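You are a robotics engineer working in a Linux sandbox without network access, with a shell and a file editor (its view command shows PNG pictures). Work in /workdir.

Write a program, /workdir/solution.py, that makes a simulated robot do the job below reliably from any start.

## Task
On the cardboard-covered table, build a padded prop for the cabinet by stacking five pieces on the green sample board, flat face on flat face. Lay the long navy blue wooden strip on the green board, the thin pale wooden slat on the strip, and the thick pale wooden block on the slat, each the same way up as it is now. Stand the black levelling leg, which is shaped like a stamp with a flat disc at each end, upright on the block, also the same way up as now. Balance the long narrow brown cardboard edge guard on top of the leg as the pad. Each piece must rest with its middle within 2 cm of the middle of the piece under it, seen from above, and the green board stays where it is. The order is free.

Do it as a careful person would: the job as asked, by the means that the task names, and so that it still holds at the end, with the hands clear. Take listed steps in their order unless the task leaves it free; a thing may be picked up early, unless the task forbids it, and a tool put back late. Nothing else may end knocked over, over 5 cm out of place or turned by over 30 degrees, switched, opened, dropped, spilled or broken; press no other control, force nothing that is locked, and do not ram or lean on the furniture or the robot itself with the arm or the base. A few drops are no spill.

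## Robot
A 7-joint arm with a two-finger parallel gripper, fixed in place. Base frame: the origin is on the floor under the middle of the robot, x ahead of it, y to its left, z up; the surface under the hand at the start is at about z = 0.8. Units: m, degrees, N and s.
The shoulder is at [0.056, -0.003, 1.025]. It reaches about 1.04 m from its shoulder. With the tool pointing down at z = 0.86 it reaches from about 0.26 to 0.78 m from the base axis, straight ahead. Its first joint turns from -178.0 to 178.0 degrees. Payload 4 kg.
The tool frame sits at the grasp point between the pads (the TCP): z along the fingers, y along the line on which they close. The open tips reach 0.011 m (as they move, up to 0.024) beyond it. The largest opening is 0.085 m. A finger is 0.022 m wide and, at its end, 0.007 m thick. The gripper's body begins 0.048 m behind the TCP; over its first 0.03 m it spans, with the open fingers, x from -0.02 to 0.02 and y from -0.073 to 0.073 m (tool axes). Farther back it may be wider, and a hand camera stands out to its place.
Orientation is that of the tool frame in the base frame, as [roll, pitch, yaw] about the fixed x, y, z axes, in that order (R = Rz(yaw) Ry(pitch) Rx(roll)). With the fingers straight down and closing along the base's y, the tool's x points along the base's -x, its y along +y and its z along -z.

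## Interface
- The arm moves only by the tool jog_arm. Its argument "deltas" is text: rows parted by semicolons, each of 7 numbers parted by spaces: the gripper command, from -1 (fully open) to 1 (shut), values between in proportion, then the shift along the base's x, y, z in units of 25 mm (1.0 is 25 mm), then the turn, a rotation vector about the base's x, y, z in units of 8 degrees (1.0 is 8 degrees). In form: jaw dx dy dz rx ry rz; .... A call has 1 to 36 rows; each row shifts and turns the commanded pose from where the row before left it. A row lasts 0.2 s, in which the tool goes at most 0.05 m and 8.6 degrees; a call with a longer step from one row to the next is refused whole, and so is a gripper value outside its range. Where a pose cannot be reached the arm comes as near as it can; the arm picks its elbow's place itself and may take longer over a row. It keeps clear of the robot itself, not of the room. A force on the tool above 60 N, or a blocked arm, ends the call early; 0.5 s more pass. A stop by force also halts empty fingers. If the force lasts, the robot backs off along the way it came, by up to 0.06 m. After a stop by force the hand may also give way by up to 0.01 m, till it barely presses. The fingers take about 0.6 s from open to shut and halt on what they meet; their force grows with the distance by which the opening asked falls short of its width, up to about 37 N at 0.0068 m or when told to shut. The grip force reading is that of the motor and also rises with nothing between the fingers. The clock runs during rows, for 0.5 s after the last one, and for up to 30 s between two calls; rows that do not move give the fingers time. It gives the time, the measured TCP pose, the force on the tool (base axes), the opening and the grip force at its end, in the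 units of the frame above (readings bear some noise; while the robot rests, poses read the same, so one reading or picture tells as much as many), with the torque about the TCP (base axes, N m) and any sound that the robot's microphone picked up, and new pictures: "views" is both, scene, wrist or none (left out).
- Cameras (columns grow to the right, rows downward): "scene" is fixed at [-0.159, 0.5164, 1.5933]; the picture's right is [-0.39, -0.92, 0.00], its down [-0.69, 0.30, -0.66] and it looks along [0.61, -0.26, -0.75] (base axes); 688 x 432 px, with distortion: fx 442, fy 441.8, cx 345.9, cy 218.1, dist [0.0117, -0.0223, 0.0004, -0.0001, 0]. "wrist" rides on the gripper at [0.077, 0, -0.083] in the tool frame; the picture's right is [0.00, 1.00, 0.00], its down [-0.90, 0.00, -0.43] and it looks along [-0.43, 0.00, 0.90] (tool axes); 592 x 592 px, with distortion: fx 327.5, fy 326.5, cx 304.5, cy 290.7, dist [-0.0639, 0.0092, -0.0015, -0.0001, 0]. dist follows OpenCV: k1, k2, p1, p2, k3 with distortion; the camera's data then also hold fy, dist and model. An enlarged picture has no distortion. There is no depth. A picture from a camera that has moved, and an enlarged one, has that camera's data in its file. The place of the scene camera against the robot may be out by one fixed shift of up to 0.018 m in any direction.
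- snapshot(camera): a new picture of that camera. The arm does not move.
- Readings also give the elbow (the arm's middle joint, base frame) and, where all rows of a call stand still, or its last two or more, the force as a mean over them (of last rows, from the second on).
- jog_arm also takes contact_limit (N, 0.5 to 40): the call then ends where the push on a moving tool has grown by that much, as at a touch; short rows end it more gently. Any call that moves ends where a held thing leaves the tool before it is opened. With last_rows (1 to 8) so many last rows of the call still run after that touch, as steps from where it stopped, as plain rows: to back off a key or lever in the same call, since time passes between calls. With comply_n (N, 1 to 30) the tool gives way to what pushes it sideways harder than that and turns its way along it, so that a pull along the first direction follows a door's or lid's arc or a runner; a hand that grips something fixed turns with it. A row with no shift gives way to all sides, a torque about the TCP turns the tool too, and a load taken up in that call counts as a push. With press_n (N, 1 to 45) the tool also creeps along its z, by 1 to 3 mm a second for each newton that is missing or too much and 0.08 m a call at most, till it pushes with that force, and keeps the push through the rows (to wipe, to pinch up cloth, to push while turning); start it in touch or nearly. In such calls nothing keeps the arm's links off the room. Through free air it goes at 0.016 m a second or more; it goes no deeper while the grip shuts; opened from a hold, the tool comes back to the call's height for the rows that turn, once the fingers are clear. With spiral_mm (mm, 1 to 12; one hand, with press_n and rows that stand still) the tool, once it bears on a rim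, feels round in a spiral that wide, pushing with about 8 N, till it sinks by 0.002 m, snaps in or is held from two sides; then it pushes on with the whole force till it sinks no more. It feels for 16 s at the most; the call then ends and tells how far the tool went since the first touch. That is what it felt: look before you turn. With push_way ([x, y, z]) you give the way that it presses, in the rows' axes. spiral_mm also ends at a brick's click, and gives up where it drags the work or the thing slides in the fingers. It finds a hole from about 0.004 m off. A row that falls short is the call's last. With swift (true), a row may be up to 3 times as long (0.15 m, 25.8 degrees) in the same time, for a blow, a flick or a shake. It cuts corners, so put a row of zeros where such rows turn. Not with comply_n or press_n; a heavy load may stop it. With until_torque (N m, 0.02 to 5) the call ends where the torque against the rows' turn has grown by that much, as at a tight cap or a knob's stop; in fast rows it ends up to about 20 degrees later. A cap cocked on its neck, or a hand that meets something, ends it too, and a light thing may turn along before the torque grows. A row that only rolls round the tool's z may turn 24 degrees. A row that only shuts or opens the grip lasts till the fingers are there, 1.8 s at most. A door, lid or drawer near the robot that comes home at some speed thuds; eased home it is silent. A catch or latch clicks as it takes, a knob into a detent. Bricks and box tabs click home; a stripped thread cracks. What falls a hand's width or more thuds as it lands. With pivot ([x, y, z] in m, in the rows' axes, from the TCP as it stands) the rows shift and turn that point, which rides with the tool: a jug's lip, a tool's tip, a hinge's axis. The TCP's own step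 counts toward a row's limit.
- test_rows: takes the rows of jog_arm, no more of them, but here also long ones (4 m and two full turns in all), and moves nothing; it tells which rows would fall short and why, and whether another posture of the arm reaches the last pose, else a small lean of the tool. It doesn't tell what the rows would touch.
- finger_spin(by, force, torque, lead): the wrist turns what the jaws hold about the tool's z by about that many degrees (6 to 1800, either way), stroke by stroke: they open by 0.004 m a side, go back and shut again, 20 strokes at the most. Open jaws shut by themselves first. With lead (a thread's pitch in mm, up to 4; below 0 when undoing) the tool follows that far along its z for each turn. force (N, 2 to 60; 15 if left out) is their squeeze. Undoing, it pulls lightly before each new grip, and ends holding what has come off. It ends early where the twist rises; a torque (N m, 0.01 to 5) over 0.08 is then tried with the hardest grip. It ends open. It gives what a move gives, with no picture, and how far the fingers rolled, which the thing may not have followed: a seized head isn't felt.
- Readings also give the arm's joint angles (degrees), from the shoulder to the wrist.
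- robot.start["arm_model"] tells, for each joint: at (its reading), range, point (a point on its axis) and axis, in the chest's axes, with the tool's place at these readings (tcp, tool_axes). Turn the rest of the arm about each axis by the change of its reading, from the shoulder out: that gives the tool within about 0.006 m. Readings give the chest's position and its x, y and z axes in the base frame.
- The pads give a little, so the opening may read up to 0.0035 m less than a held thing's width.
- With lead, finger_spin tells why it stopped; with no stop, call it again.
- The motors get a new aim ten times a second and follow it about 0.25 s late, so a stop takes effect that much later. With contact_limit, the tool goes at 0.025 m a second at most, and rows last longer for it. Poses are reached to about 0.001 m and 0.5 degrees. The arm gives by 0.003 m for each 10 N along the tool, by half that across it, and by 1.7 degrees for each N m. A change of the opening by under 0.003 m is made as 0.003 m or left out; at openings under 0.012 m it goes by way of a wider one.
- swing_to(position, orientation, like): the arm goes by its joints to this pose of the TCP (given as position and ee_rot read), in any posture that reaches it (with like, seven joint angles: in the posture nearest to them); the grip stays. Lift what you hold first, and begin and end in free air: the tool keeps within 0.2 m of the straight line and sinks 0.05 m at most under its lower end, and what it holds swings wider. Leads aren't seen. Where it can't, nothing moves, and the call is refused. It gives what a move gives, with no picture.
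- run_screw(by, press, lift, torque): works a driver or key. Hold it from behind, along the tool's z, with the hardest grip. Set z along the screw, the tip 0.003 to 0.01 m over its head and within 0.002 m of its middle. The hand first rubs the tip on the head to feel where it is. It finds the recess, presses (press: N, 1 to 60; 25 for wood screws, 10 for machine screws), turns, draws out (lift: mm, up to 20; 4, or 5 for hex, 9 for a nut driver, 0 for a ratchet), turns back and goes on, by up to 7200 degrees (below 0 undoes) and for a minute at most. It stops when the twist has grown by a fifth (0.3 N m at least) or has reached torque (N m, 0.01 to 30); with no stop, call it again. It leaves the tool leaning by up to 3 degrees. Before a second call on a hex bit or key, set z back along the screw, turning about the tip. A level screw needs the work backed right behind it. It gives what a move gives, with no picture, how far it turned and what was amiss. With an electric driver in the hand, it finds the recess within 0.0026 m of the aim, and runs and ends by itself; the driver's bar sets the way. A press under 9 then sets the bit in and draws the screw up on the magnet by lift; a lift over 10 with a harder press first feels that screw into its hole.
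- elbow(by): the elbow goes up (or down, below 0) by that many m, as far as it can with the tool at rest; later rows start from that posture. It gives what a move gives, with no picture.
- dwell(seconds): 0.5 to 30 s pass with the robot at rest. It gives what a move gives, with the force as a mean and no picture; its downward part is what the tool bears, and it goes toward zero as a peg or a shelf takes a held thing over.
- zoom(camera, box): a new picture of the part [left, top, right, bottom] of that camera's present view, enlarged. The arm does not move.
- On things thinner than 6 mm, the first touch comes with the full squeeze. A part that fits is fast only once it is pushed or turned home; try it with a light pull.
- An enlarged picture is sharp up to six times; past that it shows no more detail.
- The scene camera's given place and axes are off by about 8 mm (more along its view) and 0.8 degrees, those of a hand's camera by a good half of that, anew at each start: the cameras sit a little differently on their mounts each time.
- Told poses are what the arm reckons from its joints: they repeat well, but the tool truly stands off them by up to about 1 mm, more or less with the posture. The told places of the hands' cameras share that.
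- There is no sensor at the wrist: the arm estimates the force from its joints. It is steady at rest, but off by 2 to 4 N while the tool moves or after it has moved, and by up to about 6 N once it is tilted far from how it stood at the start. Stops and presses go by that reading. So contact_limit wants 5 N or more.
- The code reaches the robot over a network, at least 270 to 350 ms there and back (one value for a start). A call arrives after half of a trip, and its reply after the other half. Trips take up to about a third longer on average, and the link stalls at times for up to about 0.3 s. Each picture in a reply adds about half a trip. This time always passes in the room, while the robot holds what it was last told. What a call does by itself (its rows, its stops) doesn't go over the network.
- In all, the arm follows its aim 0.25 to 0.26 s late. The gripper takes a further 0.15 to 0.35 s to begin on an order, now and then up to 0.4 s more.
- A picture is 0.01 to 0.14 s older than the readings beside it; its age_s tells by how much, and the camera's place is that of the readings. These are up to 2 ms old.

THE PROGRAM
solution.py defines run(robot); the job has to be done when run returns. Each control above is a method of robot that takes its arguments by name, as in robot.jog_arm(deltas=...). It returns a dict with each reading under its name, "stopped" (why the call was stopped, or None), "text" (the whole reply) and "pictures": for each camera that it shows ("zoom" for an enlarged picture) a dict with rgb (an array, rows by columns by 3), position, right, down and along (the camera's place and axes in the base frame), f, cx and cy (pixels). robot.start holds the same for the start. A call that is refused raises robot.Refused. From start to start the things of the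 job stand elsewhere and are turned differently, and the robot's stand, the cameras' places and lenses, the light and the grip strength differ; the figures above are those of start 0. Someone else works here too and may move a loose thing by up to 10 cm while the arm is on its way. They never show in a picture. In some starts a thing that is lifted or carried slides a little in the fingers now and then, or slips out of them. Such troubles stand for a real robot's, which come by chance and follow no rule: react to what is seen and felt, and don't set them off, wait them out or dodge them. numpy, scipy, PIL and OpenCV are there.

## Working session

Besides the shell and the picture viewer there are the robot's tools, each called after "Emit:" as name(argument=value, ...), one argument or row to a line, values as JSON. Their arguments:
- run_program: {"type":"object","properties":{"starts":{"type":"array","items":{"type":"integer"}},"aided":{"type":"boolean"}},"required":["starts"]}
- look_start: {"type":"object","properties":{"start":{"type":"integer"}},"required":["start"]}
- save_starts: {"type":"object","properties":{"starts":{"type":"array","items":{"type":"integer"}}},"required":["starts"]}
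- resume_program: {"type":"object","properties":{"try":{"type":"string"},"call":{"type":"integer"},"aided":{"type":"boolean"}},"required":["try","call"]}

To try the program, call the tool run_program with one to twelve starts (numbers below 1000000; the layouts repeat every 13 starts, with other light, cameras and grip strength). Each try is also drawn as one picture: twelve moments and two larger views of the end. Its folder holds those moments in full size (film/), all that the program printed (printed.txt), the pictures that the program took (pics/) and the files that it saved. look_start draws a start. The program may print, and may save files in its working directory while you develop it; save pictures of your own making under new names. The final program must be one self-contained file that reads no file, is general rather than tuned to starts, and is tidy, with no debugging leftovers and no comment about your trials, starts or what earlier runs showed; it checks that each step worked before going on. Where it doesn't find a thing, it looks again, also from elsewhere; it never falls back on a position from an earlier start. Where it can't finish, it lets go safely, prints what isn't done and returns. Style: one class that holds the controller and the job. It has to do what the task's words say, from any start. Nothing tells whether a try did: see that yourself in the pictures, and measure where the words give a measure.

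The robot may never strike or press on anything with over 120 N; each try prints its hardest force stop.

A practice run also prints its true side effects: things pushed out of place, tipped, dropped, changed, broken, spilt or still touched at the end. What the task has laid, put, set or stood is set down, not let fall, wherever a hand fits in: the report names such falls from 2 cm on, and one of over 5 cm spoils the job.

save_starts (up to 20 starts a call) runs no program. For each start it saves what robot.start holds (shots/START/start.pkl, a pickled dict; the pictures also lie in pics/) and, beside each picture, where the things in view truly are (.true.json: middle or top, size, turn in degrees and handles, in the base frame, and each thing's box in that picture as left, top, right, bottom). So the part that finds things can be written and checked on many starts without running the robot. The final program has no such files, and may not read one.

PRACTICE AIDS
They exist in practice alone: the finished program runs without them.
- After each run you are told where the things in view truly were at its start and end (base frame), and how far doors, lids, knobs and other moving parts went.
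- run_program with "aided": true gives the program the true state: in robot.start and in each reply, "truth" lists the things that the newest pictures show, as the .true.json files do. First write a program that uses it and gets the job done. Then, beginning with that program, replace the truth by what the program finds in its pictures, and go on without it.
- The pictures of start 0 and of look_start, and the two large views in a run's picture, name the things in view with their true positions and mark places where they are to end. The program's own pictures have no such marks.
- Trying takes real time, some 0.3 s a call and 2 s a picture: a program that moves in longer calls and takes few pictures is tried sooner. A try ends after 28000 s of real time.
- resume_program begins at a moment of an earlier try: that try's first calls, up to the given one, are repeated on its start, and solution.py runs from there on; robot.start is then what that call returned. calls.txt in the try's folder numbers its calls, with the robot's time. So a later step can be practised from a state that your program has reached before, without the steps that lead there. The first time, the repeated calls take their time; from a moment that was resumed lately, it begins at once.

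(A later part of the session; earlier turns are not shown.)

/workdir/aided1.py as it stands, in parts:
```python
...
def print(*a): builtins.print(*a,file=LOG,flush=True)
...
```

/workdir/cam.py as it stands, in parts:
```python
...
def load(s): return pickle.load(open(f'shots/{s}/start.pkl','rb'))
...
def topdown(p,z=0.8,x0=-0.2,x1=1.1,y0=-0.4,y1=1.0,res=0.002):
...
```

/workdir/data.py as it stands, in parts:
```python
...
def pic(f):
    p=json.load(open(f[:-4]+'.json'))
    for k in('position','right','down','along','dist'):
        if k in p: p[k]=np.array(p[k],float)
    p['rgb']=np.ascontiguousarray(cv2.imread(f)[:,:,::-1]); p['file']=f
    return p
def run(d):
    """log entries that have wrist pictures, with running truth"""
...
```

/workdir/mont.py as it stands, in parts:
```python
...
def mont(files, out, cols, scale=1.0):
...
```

```bash
cd /workdir && ls && cat cam.py data.py ba.py prep.py kin.py mont.py
```

```text
aided1.py
ba.py
cal.pkl
cam.py
data.py
kin.py
mont.py
pics
prep.py
runs
shots
solution.py
start0
tr.py
v
import numpy as np, cv2, pickle, json
np.set_printoptions(precision=4,suppress=True,linewidth=200)
def K(p): return np.array([[p['f'],0,p['cx']],[0,p.get('fy',p['f']),p['cy']],[0,0,1.]])
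def D(p): return np.array(p.get('dist',np.zeros(5)),float)
def Rc(p): return np.stack([p['right'],p['down'],p['along']],1)
def ray(p,uv):
    n=cv2.undistortPoints(np.array(uv,float).reshape(-1,1,2),K(p),D(p)).reshape(-1,2)
    return np.c_[n,np.ones(len(n))]@Rc(p).T
def onz(p,uv,z):
    r=ray(p,uv); return p['position']+r*((z-p['position'][2])/r[:,2:3])
def proj(p,X):
    c=(np.array(X,float).reshape(-1,3)-p['position'])@Rc(p)
    return cv2.projectPoints(c,np.zeros(3),np.zeros(3),K(p),D(p))[0].reshape(-1,2)
def load(s): return pickle.load(open(f'shots/{s}/start.pkl','rb'))
def truth(s):
    T={}
    for c in ('scene','wrist'):
        for t in json.load(open(f'shots/{s}/pics/000_{c}.true.json'))['things']: T[t['name']]=t
    return T
def topdown(p,z=0.8,x0=-0.2,x1=1.1,y0=-0.4,y1=1.0,res=0.002):
    xs=np.arange(x1,x0,-res); ys=np.arange(y1,y0,-res)
    X,Y=np.meshgrid(xs,ys,indexing='ij')
    P=np.stack([X,Y,np.full_like(X,z)],-1).reshape(-1,3)
    c=(P-p['position'])@Rc(p)
    n=c[:,:2]/c[:,2:]; r2=(n**2).sum(1); k=D(p)
    d=n*(1+k[0]*r2+k[1]*r2**2)[:,None]
    uv=d*[p['f'],p.get('fy',p['f'])]+[p['cx'],p['cy']]
    uv[(c[:,2]<0.01)|(r2>2.2)]=-100
    uv=uv.reshape(X.shape+(2,)).astype(np.float32)
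    return cv2.remap(np.ascontiguousarray(p['rgb'][:,:,::-1]),uv[...,0],uv[...,1],cv2.INTER_LINEAR)
import json,glob,cv2,numpy as np,os
NAMES={'board':'sage finish sample','strip':'filler offcut','slat':'face frame rail','block':'corner block','leg':'levelling leg','guard':'cardboard edge guard'}
def pic(f):
    p=json.load(open(f[:-4]+'.json'))
    for k in('position','right','down','along','dist'):
        if k in p: p[k]=np.array(p[k],float)
    p['rgb']=np.ascontiguousarray(cv2.imread(f)[:,:,::-1]); p['file']=f
    return p
def run(d):
    """log entries that have wrist pictures, with running truth"""
    log=json.load(open(d+'/log.json')); fs=sorted(glob.glob(d+'/pics/*_wrist.png')); out=[]; T={}
    pos=[np.array(json.load(open(f[:-4]+'.json'))['position']) for f in fs]
    from scipy.spatial.transform import Rotation as Rot
    k=0
    tags=('start','survey','over','hover','near','grip','lift ','carry','low','release','away','final','look')
    for e in log:
        for t in e.get('truth',[]): T[t['name']]=t
        if 'position' not in e or k>=len(fs): continue
        if 'cams' in e:
            if 'wrist' not in e['cams']: continue
        elif not e['tag'].startswith(tags): continue
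        R=Rot.from_euler('xyz',e['ee_rot'],degrees=True).as_matrix()
        if np.linalg.norm(np.array(e['position'])+R@[0.077,0,-0.083]-pos[k])>0.004: continue
        e=dict(e); e['wf']=fs[k]; sf=fs[k].replace('wrist','scene'); e['sf']=sf if os.path.exists(sf) else None
        e['T']={n:T.get(v) for n,v in NAMES.items()}; out.append(e); k+=1
    assert k==len(fs),(d,k,len(fs))
    return out
import numpy as np, cv2, time
from cam import *
def calibrate(P,verbose=False):
    sift=cv2.SIFT_create(1200,contrastThreshold=0.02); F=[]
    for p in P:
        g=cv2.cvtColor(p['rgb'],cv2.COLOR_RGB2GRAY)
        k,d=sift.detectAndCompute(g,None); uv=np.array([q.pt for q in k])
        n=cv2.undistortPoints(uv.reshape(-1,1,2),K(p),D(p)).reshape(-1,2); n=np.c_[n,np.ones(len(n))]
        r=n@Rc(p).T; X=p['position']+r*((0.8-p['position'][2])/r[:,2:3])
        F.append((n,d,X))
    M=[]
    bf=cv2.BFMatcher()
    for i in range(len(P)):
        for j in range(i):
            near=(np.linalg.norm(F[i][2][:,None]-F[j][2][None],axis=2)<0.04).astype(np.uint8)
            for m in bf.knnMatch(F[i][1],F[j][1],2,mask=near):
                if len(m)==2 and m[0].distance<0.7*m[1].distance and m[0].distance<250: M.append((i,j,F[i][0][m[0].queryIdx],F[j][0][m[0].trainIdx]))
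    I=np.array([m[0] for m in M]); J=np.array([m[1] for m in M]); A=np.array([m[2] for m in M]); B=np.array([m[3] for m in M])
    Rs=np.array([Rc(p) for p in P]); ts=np.array([p['position'] for p in P])
    def res(x):
        dR=cv2.Rodrigues(x[3:6])[0]; R=Rs@dR; t=ts+Rs@x[:3]; out=[]
        for i,n in((I,A),(J,B)):
            r=np.einsum('nij,nj->ni',R[i],n); out.append(t[i,:2]+r[:,:2]*((x[6]-t[i,2])/r[:,2])[:,None])
        return (out[0]-out[1])
    from scipy.optimize import least_squares
    x=np.r_[np.zeros(6),0.8]
    for sc in(0.006,0.002,0.001):
        s=least_squares(lambda x:np.r_[res(x).ravel(),0.1*x[:3],0.05*x[3:6]],x,loss='cauchy',f_scale=sc,x_scale=0.01); x=s.x
    r=np.linalg.norm(res(x),axis=1)
    return x,len(M),(r<0.003).sum(),np.median(r)
if __name__=='__main__':
    import data
    for d in ['runs/004_start0']+[f'runs/005_start{i}' for i in range(1,13)]:
        L=data.run(d); P=[data.pic(e['wf']) for e in L if e['tag']=='survey']; t=time.time()
        x,n,ni,m=calibrate(P)
        print(d[-7:],np.round(x[:3]*1000,1),np.round(np.degrees(x[3:6]),2),round(x[6],4),n,ni,round(m*1000,2),round(time.time()-t,1))
import data,pickle,ba,numpy as np,cv2
from cam import *
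RUNS=['runs/004_start0']+[f'runs/005_start{i}' for i in range(1,13)]
def fix(p,x):
    q=dict(p); R=Rc(p); q['position']=p['position']+R@x[:3]; R=R@cv2.Rodrigues(x[3:6])[0]
    q['right'],q['down'],q['along']=R.T; return q
if __name__=='__main__':
    C={}
    for d in RUNS:
        L=data.run(d); C[d]=ba.calibrate([data.pic(e['wf']) for e in L if e['tag']=='survey'])[0]
    pickle.dump(C,open('cal.pkl','wb'))
import numpy as np, cv2
def rodrigues(v): return cv2.Rodrigues(np.asarray(v,float))[0]
def rotvec(R): return cv2.Rodrigues(R)[0].ravel()
class Arm:
    def __init__(s,start):
        m=start['arm_model']; o=np.array(start['chest position'])
        s.q0=np.radians(m['at']); s.lim=np.radians(m['range'])
        s.pt=np.array(m['point'])+o; a=np.array(m['axis']); s.ax=a/np.linalg.norm(a,axis=1,keepdims=True)
        s.p0=np.array(m['tcp'])+o; s.R0=np.array(m['tool_axes']).T
    def fk(s,q):
        R=np.eye(3); t=np.zeros(3); P=np.empty((7,3)); A=np.empty((7,3))
        for i in range(7):
            P[i]=R@s.pt[i]+t; A[i]=R@s.ax[i]
            R=R@rodrigues(s.ax[i]*(q[i]-s.q0[i])); t=P[i]-R@s.pt[i]
        return R@s.p0+t,R@s.R0,P,A
    def step(s,q,p,R,it=3,lock=False):
        for _ in range(it):
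            p1,R1,P,A=s.fk(q)
            e=np.r_[p-p1,0.3*rotvec(R@R1.T)]
            J=np.r_[np.cross(A,p1-P).T,0.3*A.T]
            if lock: J[:,2]=0
            dq=J.T@np.linalg.solve(J@J.T+1e-4*np.eye(6),e)
            q=q+dq*min(1,0.4/max(abs(dq).max(),1e-9))
        return q,np.linalg.norm(e)
import sys, cv2, numpy as np
def mont(files, out, cols, scale=1.0):
    ims=[cv2.imread(f) if isinstance(f,str) else f for f in files]
    ims=[cv2.resize(i,None,fx=scale,fy=scale,interpolation=cv2.INTER_AREA if scale<1 else cv2.INTER_CUBIC) for i in ims]
    h=max(i.shape[0] for i in ims); w=max(i.shape[1] for i in ims)
    rows=(len(ims)+cols-1)//cols
    M=np.zeros((rows*h,cols*w,3),np.uint8)
    for k,i in enumerate(ims):
        M[k//cols*h:k//cols*h+i.shape[0],k%cols*w:k%cols*w+i.shape[1]]=i
    cv2.imwrite(out,M)
if __name__=='__main__':
    mont(sys.argv[4:],sys.argv[1],int(sys.argv[2]),float(sys.argv[3]))
```

```bash
cd /workdir && cat aided1.py && ls runs && ls runs/005_start3 && cat runs/005_start3/calls.txt | head -30
```

```text
import numpy as np, pickle, json
from scipy.spatial.transform import Rotation as Rot
np.set_printoptions(precision=4,suppress=True,linewidth=200)
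import builtins
LOG=open('trace.txt','w')
def print(*a): builtins.print(*a,file=LOG,flush=True)
def Rz(a): return Rot.from_euler('z',a,degrees=True).as_matrix()
def Ry(a): return Rot.from_euler('y',a,degrees=True).as_matrix()
DOWN=np.diag([1.,-1,-1])
def TR(yaw,tilt): return Rz(yaw)@Ry(-tilt)@DOWN
def wrap(a,m=360): return (a+m/2)%m-m/2
def az(p): return np.degrees(np.arctan2(p[1],p[0]-0.06))
NAMES={'board':'sage finish sample','strip':'filler offcut','slat':'face frame rail','block':'corner block','leg':'levelling leg','guard':'cardboard edge guard'}
SIZE={'board':(0.12,0.09,0.012),'strip':(0.18,0.076,0.019),'slat':(0.13,0.06,0.019),'block':(0.09,0.044,0.06),'leg':(0.06,0.06,0.102),'guard':(0.27,0.028,0.026)}
def tip(w): return 0.011+np.sqrt(0.0571**2-(w/2-0.005)**2)-0.043
class C:
    def __init__(s,robot):
        s.r=robot; s.jaw=-1; s.log=[]; s.T={}; s.n=0; s.note(robot.start,'start')
        s.sync(); s.yaw=s.last['ee_rot'][2]; s.yaw=s.last['joint angles'][6]+az(s.p)+wrap(s.yaw-az(s.p)-s.last['joint angles'][6]); s.tilt=0
    def note(s,r,tag):
        s.last=r
        for t in r.get('truth',[]): s.T[t['name']]=t
        s.log.append({k:v for k,v in r.items() if k!='pictures'}|{'tag':tag,'n':s.n,'cams':list(r.get('pictures',{}))}); s.n+=1
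        if 'position' in r: print(s.n-1,tag,r['time'],r['position'],r['ee_rot'],'J',r['joint angles'],'F',r['ft_force'],'T',r['wrist_torque'],r['grip_width'],r['grasp_force'],r['stopped'],[l for l in r['text'].split('\n') if any(w in l for w in('reach','sound','hear','left'))])
    def sync(s):
        s.p=np.array(s.last['position']); s.R=Rot.from_euler('xyz',s.last['ee_rot'],degrees=True).as_matrix()
    def move(s,p,yaw=None,tilt=None,tag='',step=0.03,**k):
        yaw=s.yaw if yaw is None else yaw; tilt=s.tilt if tilt is None else tilt
        p=np.array(p,float)
        n=int(max(1,np.ceil(np.linalg.norm(p-s.p)/step),np.ceil(np.hypot(yaw-s.yaw,tilt-s.tilt)/7.5)))
        rows=[]; pp,RR=s.p,s.R
        for t in np.arange(1,n+1)/n:
            q=s.p+t*(p-s.p); R=TR(s.yaw+t*(yaw-s.yaw),s.tilt+t*(tilt-s.tilt))
            rows.append(' '.join(f'{v:.4f}' for v in [s.jaw,*((q-pp)/0.025),*(Rot.from_matrix(R@RR.T).as_rotvec(degrees=True)/8)])); pp,RR=q,R
        if 'contact_limit' not in k: rows.append(f'{s.jaw} 0 0 0 0 0 0')
        while len(rows)>36:
            s.note(s.r.jog_arm(deltas=';'.join(rows[:30])),tag); rows=rows[30:]
        s.note(s.r.jog_arm(deltas=';'.join(rows),**k),tag)
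        s.p,s.R,s.yaw,s.tilt=pp,RR,yaw,tilt
        print('      err',np.array(s.last['position'])-p)
        if s.last['stopped'] or 'out of reach' in s.last['text']: s.sync()
    def grip(s,w,tag,**k):
        s.jaw=float(np.clip(1-w/0.0425,-1,1)); s.note(s.r.jog_arm(deltas=f'{s.jaw} 0 0 0 0 0 0;{s.jaw} 0 0 0 0 0 0',**k),tag)
    def get(s,n):
        t=s.T[NAMES[n]]; yaw=t['yaw']+(90 if n in('board','slat') else 0)
        return np.array(t['centre']),yaw
    def show(s,n):
        t=s.T[NAMES[n]]; print('      truth',n,t['centre'],t['yaw'],t['tilt'],t['foot_top_z'])
    def transfer(s,n,dest):
        for k in range(4):
            c,yaw=s.get(n); L,W,H=SIZE[n]; a=az(c); r=np.hypot(*c[:2])
            if n=='leg': gy,tilt=a,32
            else:
                gy=a+wrap(yaw-a,180); tilt=0
                if n=='slat': gy=a-90+wrap(yaw-a+90,180)
                if r>0.72: tilt=15
                if n=='guard': tilt=30
            top=c[2]+H/2
            gz=top-0.004+0.003 if n=='leg' else max(top-0.028,c[2]-H/2+0.003+0.011*np.sin(np.radians(tilt)))+tip(W)
            g=np.array([c[0],c[1],gz]); ax=TR(gy,tilt)[:,2]
            s.move([*s.p[:2],max(s.p[2],1.08)],tag='up')
            s.grip(min(0.085,W+0.03),'pre')
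            h=g-0.1*ax
            s.move([*h[:2],1.1 if n=='guard' else 1.02],gy,tilt,tag='over '+n,views='wrist')
            s.move(h,tag='hover '+n,views='wrist'); s.show(n)
            if np.linalg.norm(s.get(n)[0]-c)>0.003: builtins.print('MOVED',n,s.get(n)[0]-c); print('MOVED'); continue
            s.move(g-0.04*ax,tag='near '+n,views='wrist'); s.show(n)
            if np.linalg.norm(s.get(n)[0]-c)>0.003: builtins.print('MOVED',n,s.get(n)[0]-c); print('MOVED'); continue
            s.move(g,tag='at '+n,contact_limit=8,step=0.005)
            s.grip(W-0.003 if n=='guard' else 0,'grip '+n,views='wrist'); s.show(n)
            s.move(g+[0,0,0.03],tag='lift '+n,views='wrist',step=0.015); s.show(n)
            d,dyaw,dz=dest()
            zc=max(dz,0.88)+0.03+(gz-(top-H))
            s.move([*g[:2],zc],tag='lift2 '+n)
            py=az(d) if n=='leg' else az(d)+wrap(dyaw-az(d),180)
            mid=(g+d)/2
            s.move([*mid[:2],zc],(py+gy)/2,tag='carry '+n,views='both'); s.show(n)
            d,dyaw,dz=dest()
            s.move([*d[:2],zc],py,tag='carry2 '+n,views='both'); s.show(n)
            if s.last['grip_width']<W-0.01 or s.get(n)[0][2]<zc-0.1:
                builtins.print('LOST',n); print('LOST'); s.grip(0.085,'open'); s.move([0.4,0.3,1.2],45,25,tag='look',views='both'); s.show(n); continue
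            d,dyaw,dz=dest(); c,_=s.get(n)
            t=s.p+[*(d-c)[:2],dz-(c[2]-H/2)]
            s.move(t+[0,0,0.006],tag='low '+n,step=0.015,views='wrist'); s.show(n)
            s.move(t-[0,0,0.006],tag='touch '+n,step=0.001,contact_limit=6); print('      expected',t)
            s.grip(min(0.085,W+0.03),'release '+n,views='wrist'); s.show(n)
            s.move(s.p-0.1*TR(s.yaw,s.tilt)[:,2],tag='away '+n,views='both'); s.show(n)
            return
def run(robot):
    c=C(robot)
    try:
        ctr=np.mean([c.get(n)[0] for n in NAMES],0); a=az(ctr)
        c.move([*c.p[:2],1.18],tag='up')
        for da,r,z,dy,tilt in [(0,0.42,1.18,150,-5),(20,0.46,1.18,90,10),(25,0.5,1.2,0,22),(0,0.5,1.22,0,25),(-25,0.5,1.2,0,22),(-20,0.46,1.18,-90,10)]:
            A=np.radians(a+da)
            c.move([0.06+r*np.cos(A),r*np.sin(A),z],a+da+dy,tilt,tag='survey',views='wrist')
        order=list(NAMES)
        s,b=c.get('strip')[0],c.get('block')[0]
        d=Rz(45)@(b-s)
        if abs(d[0])<0.075 and abs(d[1])<0.1:
            gd=c.get('guard')[0]; sl=c.get('slat')[0]; bd=c.get('board')[0]
            spot=sl+np.array([0.11,-0.09,0]) if np.linalg.norm(sl-bd)>0.3 else sl+np.array([0.33,-0.36,0])
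            c.transfer('block',lambda:(spot,45,0.8))
        for lo,hi in zip(order,order[1:]):
            def dest():
                p,y=c.get(lo)
                return p,(45 if lo=='leg' else y),p[2]+SIZE[lo][2]/2
            c.transfer(hi,dest)
        d=c.get('board')[0]
        c.move([*c.p[:2],1.2],tag='up')
        c.move([d[0]*0.9,d[1]*0.9,1.2],az(d)+60,15,tag='final',views='both')
    finally:
        json.dump(c.log,open('log.json','w'))
002_start6
003_start0
004_start0
005_start1
005_start10
005_start11
005_start12
005_start2
005_start3
005_start4
005_start5
005_start6
005_start7
005_start8
005_start9
006_start5
calls.txt
film
film.png
log.json
pics
printed.txt
solution.py
trace.txt
1 2.2 s jog_arm
2 5.0 s jog_arm
3 7.4 s jog_arm
4 11.0 s jog_arm
5 13.8 s jog_arm
6 16.6 s jog_arm
7 20.2 s jog_arm
8 21.6 s jog_arm
9 22.8 s jog_arm
10 25.6 s jog_arm
11 27.5 s jog_arm
12 29.2 s jog_arm
13 32.0 s jog_arm
14 34.1 s jog_arm
15 35.9 s jog_arm
16 37.6 s jog_arm
17 39.9 s jog_arm
18 42.4 s jog_arm
19 45.1 s jog_arm
20 48.2 s jog_arm
21 49.9 s jog_arm
22 51.8 s jog_arm
23 54.3 s jog_arm
24 55.5 s jog_arm
25 59.2 s jog_arm
26 61.2 s jog_arm
27 62.8 s jog_arm
28 65.5 s jog_arm
29 68.0 s jog_arm
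30 69.8 s jog_arm
```

```bash
cd /workdir && python3 -c "
import data,mont
L=data.run('runs/005_start3')
print([(i,e['tag']) for i,e in enumerate(L)])
mont.mont([e['wf'] for e in L if e['tag']=='survey'],'v/a.png',3,0.85)
"
```

```text
[(0, 'start'), (1, 'survey'), (2, 'survey'), (3, 'survey'), (4, 'survey'), (5, 'survey'), (6, 'survey'), (7, 'over strip'), (8, 'hover strip'), (9, 'near strip'), (10, 'grip strip'), (11, 'lift strip'), (12, 'carry strip'), (13, 'carry2 strip'), (14, 'low strip'), (15, 'release strip'), (16, 'away strip'), (17, 'over slat'), (18, 'hover slat'), (19, 'near slat'), (20, 'grip slat'), (21, 'lift slat'), (22, 'carry slat'), (23, 'carry2 slat'), (24, 'low slat'), (25, 'release slat'), (26, 'away slat'), (27, 'over block'), (28, 'hover block'), (29, 'near block'), (30, 'grip block'), (31, 'lift block'), (32, 'carry block'), (33, 'carry2 block'), (34, 'low block'), (35, 'release block'), (36, 'away block'), (37, 'over leg'), (38, 'hover leg'), (39, 'near leg'), (40, 'grip leg'), (41, 'lift leg'), (42, 'carry leg'), (43, 'carry2 leg'), (44, 'low leg'), (45, 'release leg'), (46, 'away leg'), (47, 'over guard'), (48, 'hover guard'), (49, 'near guard'), (50, 'grip guard'), (51, 'lift guard'), (52, 'carry guard'), (53, 'carry2 guard'), (54, 'low guard'), (55, 'release guard'), (56, 'away guard'), (57, 'final')]
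```

View /workdir/v/a.png

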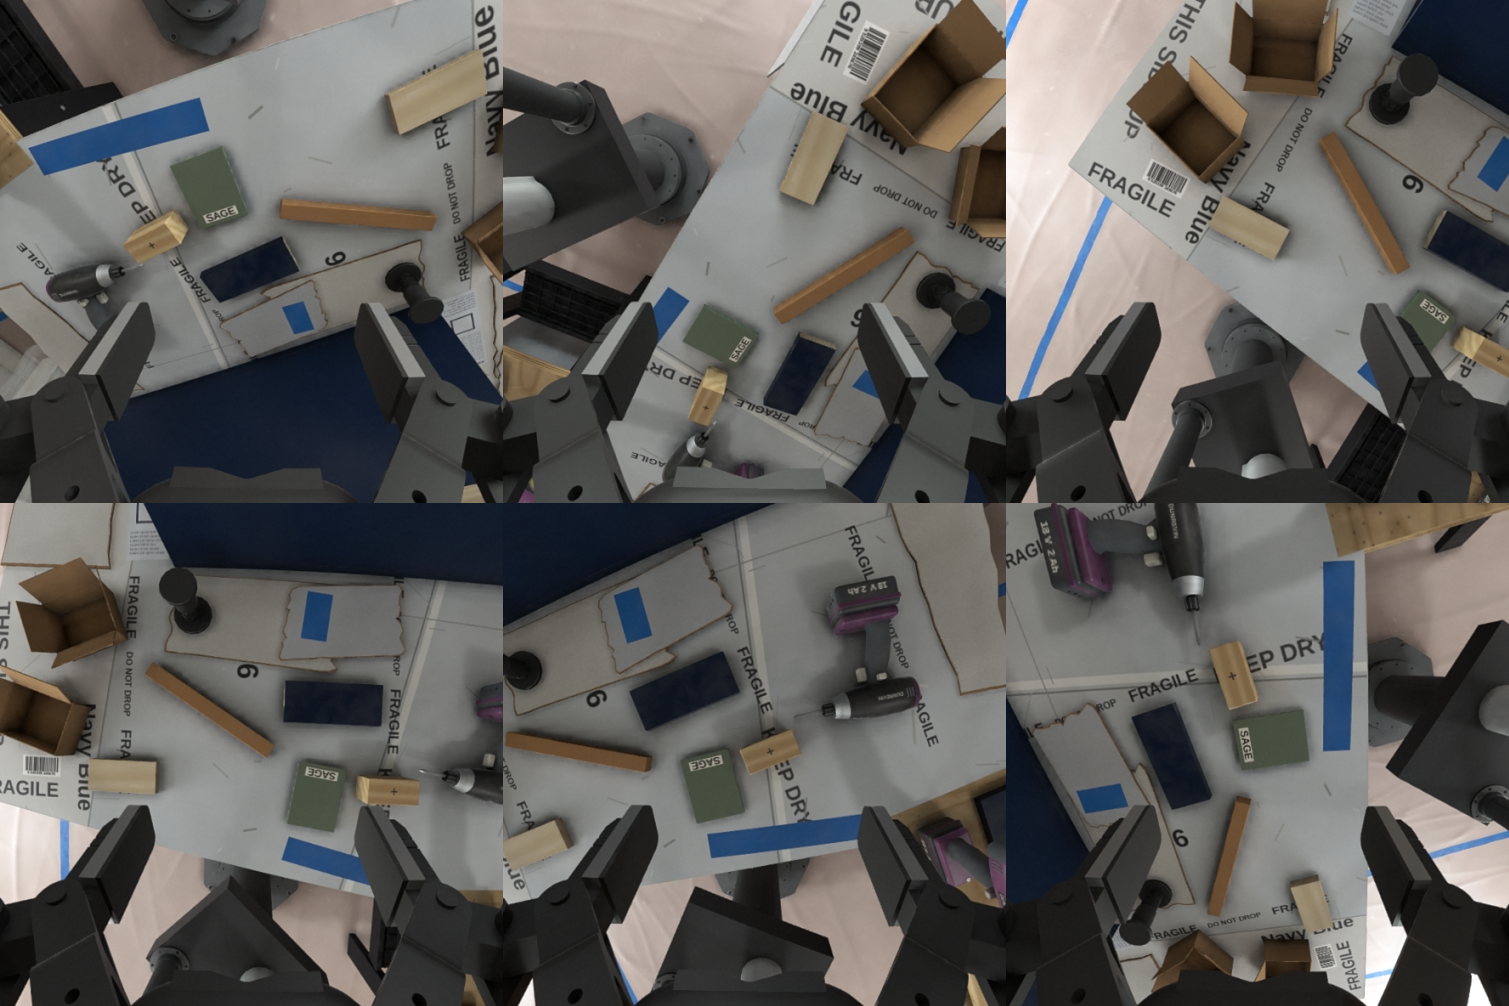

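```bash
cd /workdir && cat > ov.py <<'E'
import data,mont,prep,pickle,numpy as np,cv2
from cam import *
C=pickle.load(open('cal.pkl','rb')); ims=[]
for d in prep.RUNS:
    L=data.run(d); P=[prep.fix(data.pic(e['wf']),C[d]) for e in L if e['tag']=='survey']
    T=[]
    for p in P:
        p['rgb']=p['rgb'].copy(); p['rgb'][350:]=0
        T.append(topdown(p,0.81,-0.1,1.0,-0.3,0.95,0.0025).astype(float))
    T=np.array(T); T[T.sum(-1)==0]=np.nan
    im=np.nan_to_num(np.nanmedian(T,0)).astype(np.uint8)
    cv2.putText(im,d.split('start')[1],(5,30),0,1,(0,255,255),2); ims.append(im)
mont.mont(ims,'v/a.png',4,0.95)
E
python3 ov.py 2>/dev/null
```

```text
(no output)
```

View /workdir/v/a.png

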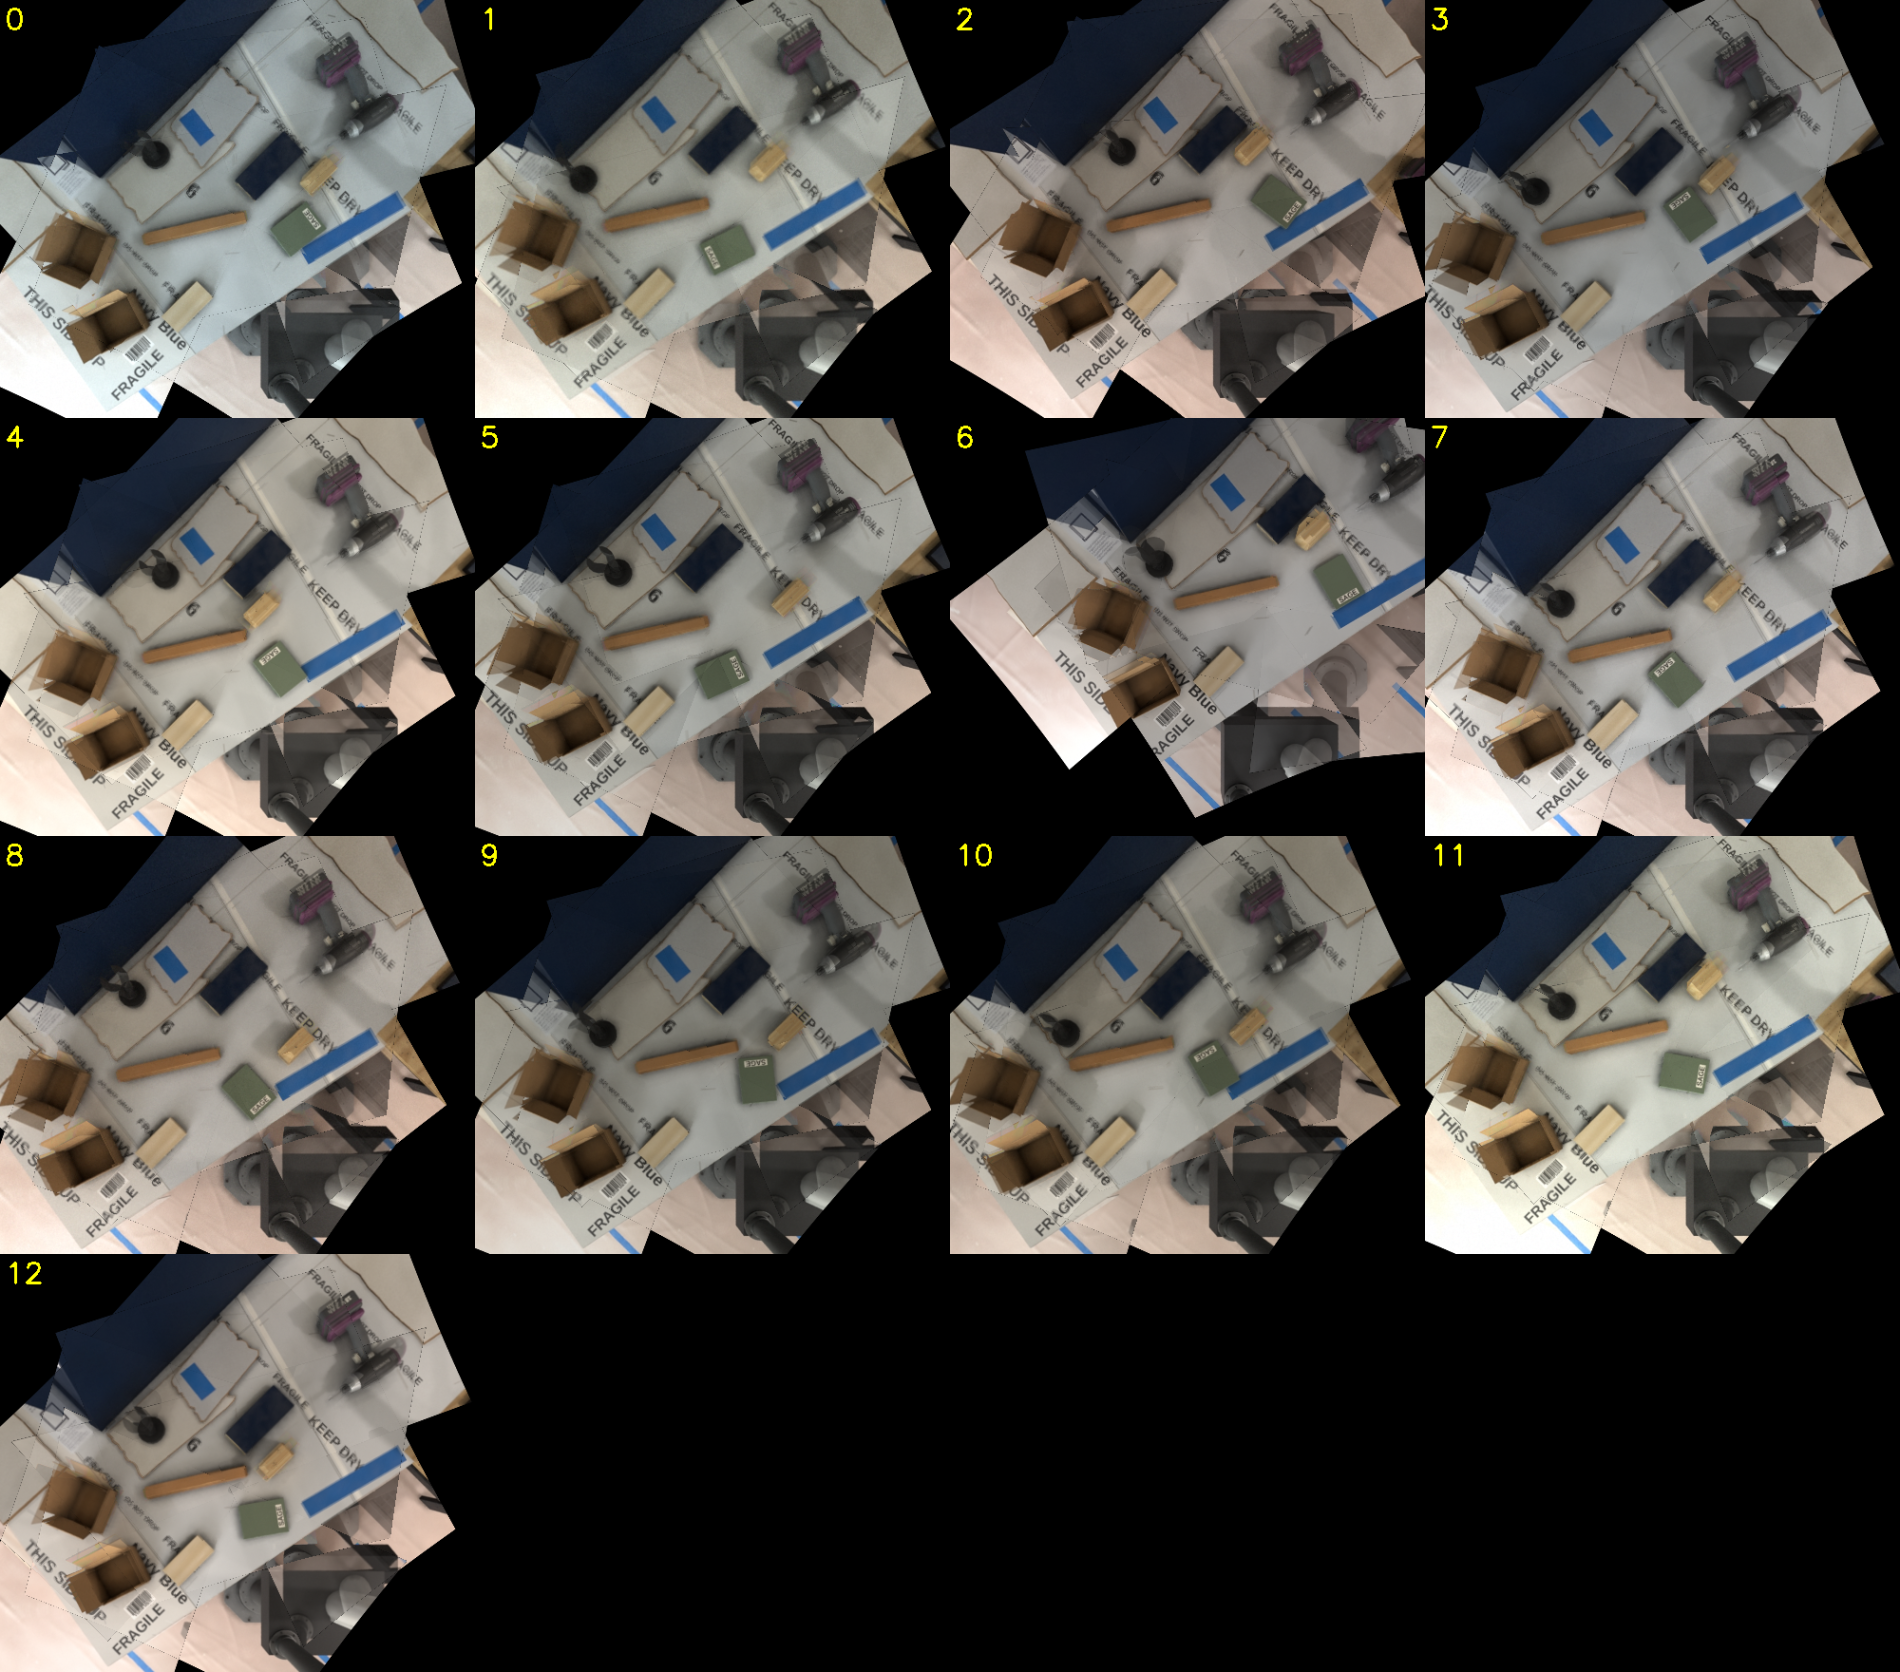

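```bash
cd /workdir && python3 - <<'E'
import pickle,json,numpy as np
d=pickle.load(open('shots/3/start.pkl','rb'))
print(d.keys()); print(d['arm_model']); print({k:(v if k!='rgb' else v.shape) for k,v in d['pictures']['wrist'].items()})
import data
L=data.run('runs/005_start3'); print(L[12]['T']['strip']); print(L[41]['T']['leg']); print({k:v for k,v in L[12].items() if k not in('truth','T')})
E
cat runs/006_start5/solution.py | sed -n '/^def run/,$p'
```

```text
dict_keys(['stopped', 'text', 'time', 'position', 'ee_rot', 'ft_force', 'wrist_torque', 'grip_width', 'grasp_force', 'joint angles', 'elbow', 'chest position', 'chest axes', 'pictures', 'arm_model'])
{'at': [83.11, 7.2, -1.08, 89.33, 0.18, 83.5, 95.77], 'range': [[-175.0, 175.0], [-126.0, 126.0], [-175.0, 175.0], [2.0, 145.0], [-175.0, 175.0], [-117.0, 117.0], [-175.0, 175.0]], 'point': [[0.06, 0.0, -0.1284], [0.0653, -0.0006, 0.0], [0.0748, 0.0248, 0.2087], [0.0716, 0.0516, 0.4175], [0.0863, 0.2582, 0.3938], [0.0967, 0.363, 0.3818], [0.0967, 0.3629, 0.2143]], 'axis': [[0.0, 0.0, 1.0], [-0.9928, 0.12, 0.0], [-0.015, -0.1244, -0.9921], [-0.9948, 0.1015, 0.0024], [-0.1006, -0.9884, 0.1136], [-0.9949, 0.1011, -0.0008], [-0.0007, 0.0006, 1.0]], 'slides': [False, False, False, False, False, False, False], 'tcp': [0.0968, 0.3628, 0.0723], 'tool_axes': [[-1.0, 0.0007, -0.0007], [0.0007, 1.0, -0.0006], [0.0007, -0.0006, -1.0]]}
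{'position': array([0.0202, 0.3627, 1.1796]), 'right': array([ 4.e-04,  1.e+00, -3.e-04]), 'down': array([ 9.018e-01, -3.000e-04,  4.322e-01]), 'along': array([ 4.322e-01, -4.000e-04, -9.018e-01]), 'f': 327.5, 'cx': 304.5, 'cy': 290.7, 'fy': 326.5, 'dist': array([-0.0639,  0.0092, -0.0015, -0.0001,  0.    ]), 'model': 'radial', 'age_s': 0.113, 'rgb': (592, 592, 3)}
{'name': 'filler offcut', 'centre': [0.504, 0.307, 0.92], 'size': [0.18, 0.076, 0.019], 'yaw': -4.0, 'tilt': 0, 'foot_top_z': [0.911, 0.93]}
{'name': 'levelling leg', 'centre': [0.497, 0.662, 0.885], 'size': [0.072, 0.072, 0.102], 'yaw': 155.0, 'tilt': 0, 'foot_top_z': [0.834, 0.936]}
{'stopped': None, 'text': "time: 39.9\nposition: [0.5057, 0.3066, 0.9281]\nee_rot: [179.9, 0.0, -4.0]\nft_force: [-0.6, 0.5, -1.6]\nwrist_torque: [0.01, 0.15, 0.0]\ngrip_width: 0.0759\ngrasp_force: 21.8\njoint angles: [40.6, 36.9, 10.9, 76.7, -6.9, 67.2, -33.2]\nelbow: [0.2559, 0.1609, 1.361]\njoints allow a turn about the tool's z of: [170.0, -250.0]\nchest position: [0.0001, -0.0, 1.0248]\nchest axes: [[1.0, 0.0, 0.0], [0.0, 1.0, 0.0], [0.0, 0.0, 1.0]]", 'time': 39.9, 'position': [0.5057, 0.3066, 0.9281], 'ee_rot': [179.9, 0.0, -4.0], 'ft_force': [-0.6, 0.5, -1.6], 'wrist_torque': [0.01, 0.15, 0.0], 'grip_width': 0.0759, 'grasp_force': 21.8, 'joint angles': [40.6, 36.9, 10.9, 76.7, -6.9, 67.2, -33.2], 'elbow': [0.2559, 0.1609, 1.361], "joints allow a turn about the tool's z of": [170.0, -250.0], 'chest position': [0.0001, -0.0, 1.0248], 'chest axes': [[1.0, 0.0, 0.0], [0.0, 1.0, 0.0], [0.0, 0.0, 1.0]], 'tag': 'carry strip', 'n': 17, 'cams': ['scene', 'wrist'], 'wf': 'runs/005_start3/pics/023_wrist.png', 'sf': 'runs/005_start3/pics/023_scene.png'}
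def run(robot):
    c=C(robot); arm=Arm(robot.start)
    def swing(p,R,seed):
        q,e=arm.step(np.radians(seed),np.array(p),R,40,lock=True); print('ik',np.degrees(q),e)
        c.note(robot.swing_to(position=[float(v) for v in p],orientation=[float(v) for v in Rot.from_matrix(R).as_euler('xyz',degrees=True)],like=[float(v) for v in np.degrees(q)]),'swing'); c.sync(); print(c.last['text'])
    try:
        sc=robot.start['pictures']['scene']
        p=np.array([0.35,0.45,1.12]); v=p-sc['position']; v/=np.linalg.norm(v)
        z=np.array([0,0,-1.]); z-=v*(z@v); z/=np.linalg.norm(z)
        for x,seed in((v,[55,20,0,80,0,70,-90]),(np.cross(z,v),[55,20,0,80,0,70,0])):
            R=np.stack([x,np.cross(z,x),z],1); swing(p,R,seed)
            for w in(0.085,0.04):
                c.grip(w,'w')
                m=p-0.1*z-sc['position']; u=sc['cx']+sc['f']*(m@sc['right'])/(m@sc['along']); vv=sc['cy']+sc['f']*(m@sc['down'])/(m@sc['along'])
                r=robot.zoom(camera='scene',box=[int(u-130),int(max(0,vv-110)),int(u+130),int(vv+110)])
        c.grip(0.085,'w')
        l,_=c.get('leg'); a=az(l); tilt=66
        R=TR(a,tilt); g=l+[0,0,0.016]-0.006*R[:,2]
        swing(g-0.12*R[:,2]+[0,0,0.12],R,[a,30,0,110,0,-30,0]); c.yaw=a; c.tilt=tilt
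        c.move(g-0.16*R[:,2]+[0,0,0.0],tag='look',views='both')
        c.move(g-0.10*R[:,2],tag='look',views='both')
        c.move(g-0.10*R[:,2]-[0,0,0.04],tilt=80,tag='look',views='both')
        c.move(g-0.06*R[:,2],tilt=tilt,tag='look',views='both')
        c.move(g,tag='at leg',contact_limit=8,step=0.005)
        c.grip(0,'grip leg',views='both'); c.show('leg')
        c.move(g+[0,0,0.04],tag='lift leg',views='both'); c.show('leg')
        c.move(g+[0,0,0.13],tag='lift leg',views='both'); c.show('leg')
        d=c.get('board')[0]
        c.move([d[0],d[1],g[2]+0.13],a+65,tag='carry leg',views='both'); c.show('leg')
        c.move([d[0],d[1],g[2]+0.02],tag='low leg',views='both'); c.show('leg')
        c.move([d[0],d[1],g[2]-0.005],tag='touch leg',step=0.001,contact_limit=6); c.show('leg')
        c.grip(0.085,'release leg',views='both'); c.show('leg')
        c.move(c.p-0.08*c.R[:,2],tag='away',views='both'); c.move([*c.p[:2],1.15],tag='up')
        gd,y=c.get('guard'); a=az(gd); y=a+wrap(y-a,180); R=TR(y,30)
        swing([gd[0],gd[1],1.12],R,[a,20,0,80,0,50,y-a]); c.yaw=y; c.tilt=30
        g=np.array([gd[0],gd[1],0.803+0.0055+0.0244*0.866])+0.012*np.array([-np.cos(np.radians(y)),-np.sin(np.radians(y)),0])
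        c.move(g+[0,0,0.08],tag='hover',views='wrist')
        c.move(g,tag='at guard',contact_limit=8,step=0.005)
        c.grip(0,'grip guard',views='wrist')
        c.move(g+[0,0,0.03],tag='lift guard',views='wrist'); c.show('guard')
        c.move(g-[0,0,0.01],tag='touch guard',step=0.001,contact_limit=6)
        c.grip(0.06,'release guard'); c.move(g+[0,0,0.1],tag='away')
    finally:
        json.dump(c.log,open('log.json','w'))
```

```bash
cd /workdir && python3 -c "
import data,mont
L=data.run('runs/005_start3')
mont.mont([L[i]['wf'] for i in (8,9,13,14,16,18,23,26,28,33,36,46,48,49,53,56)],'v/a.png',4,0.75)
"
```

```text
(no output)
```

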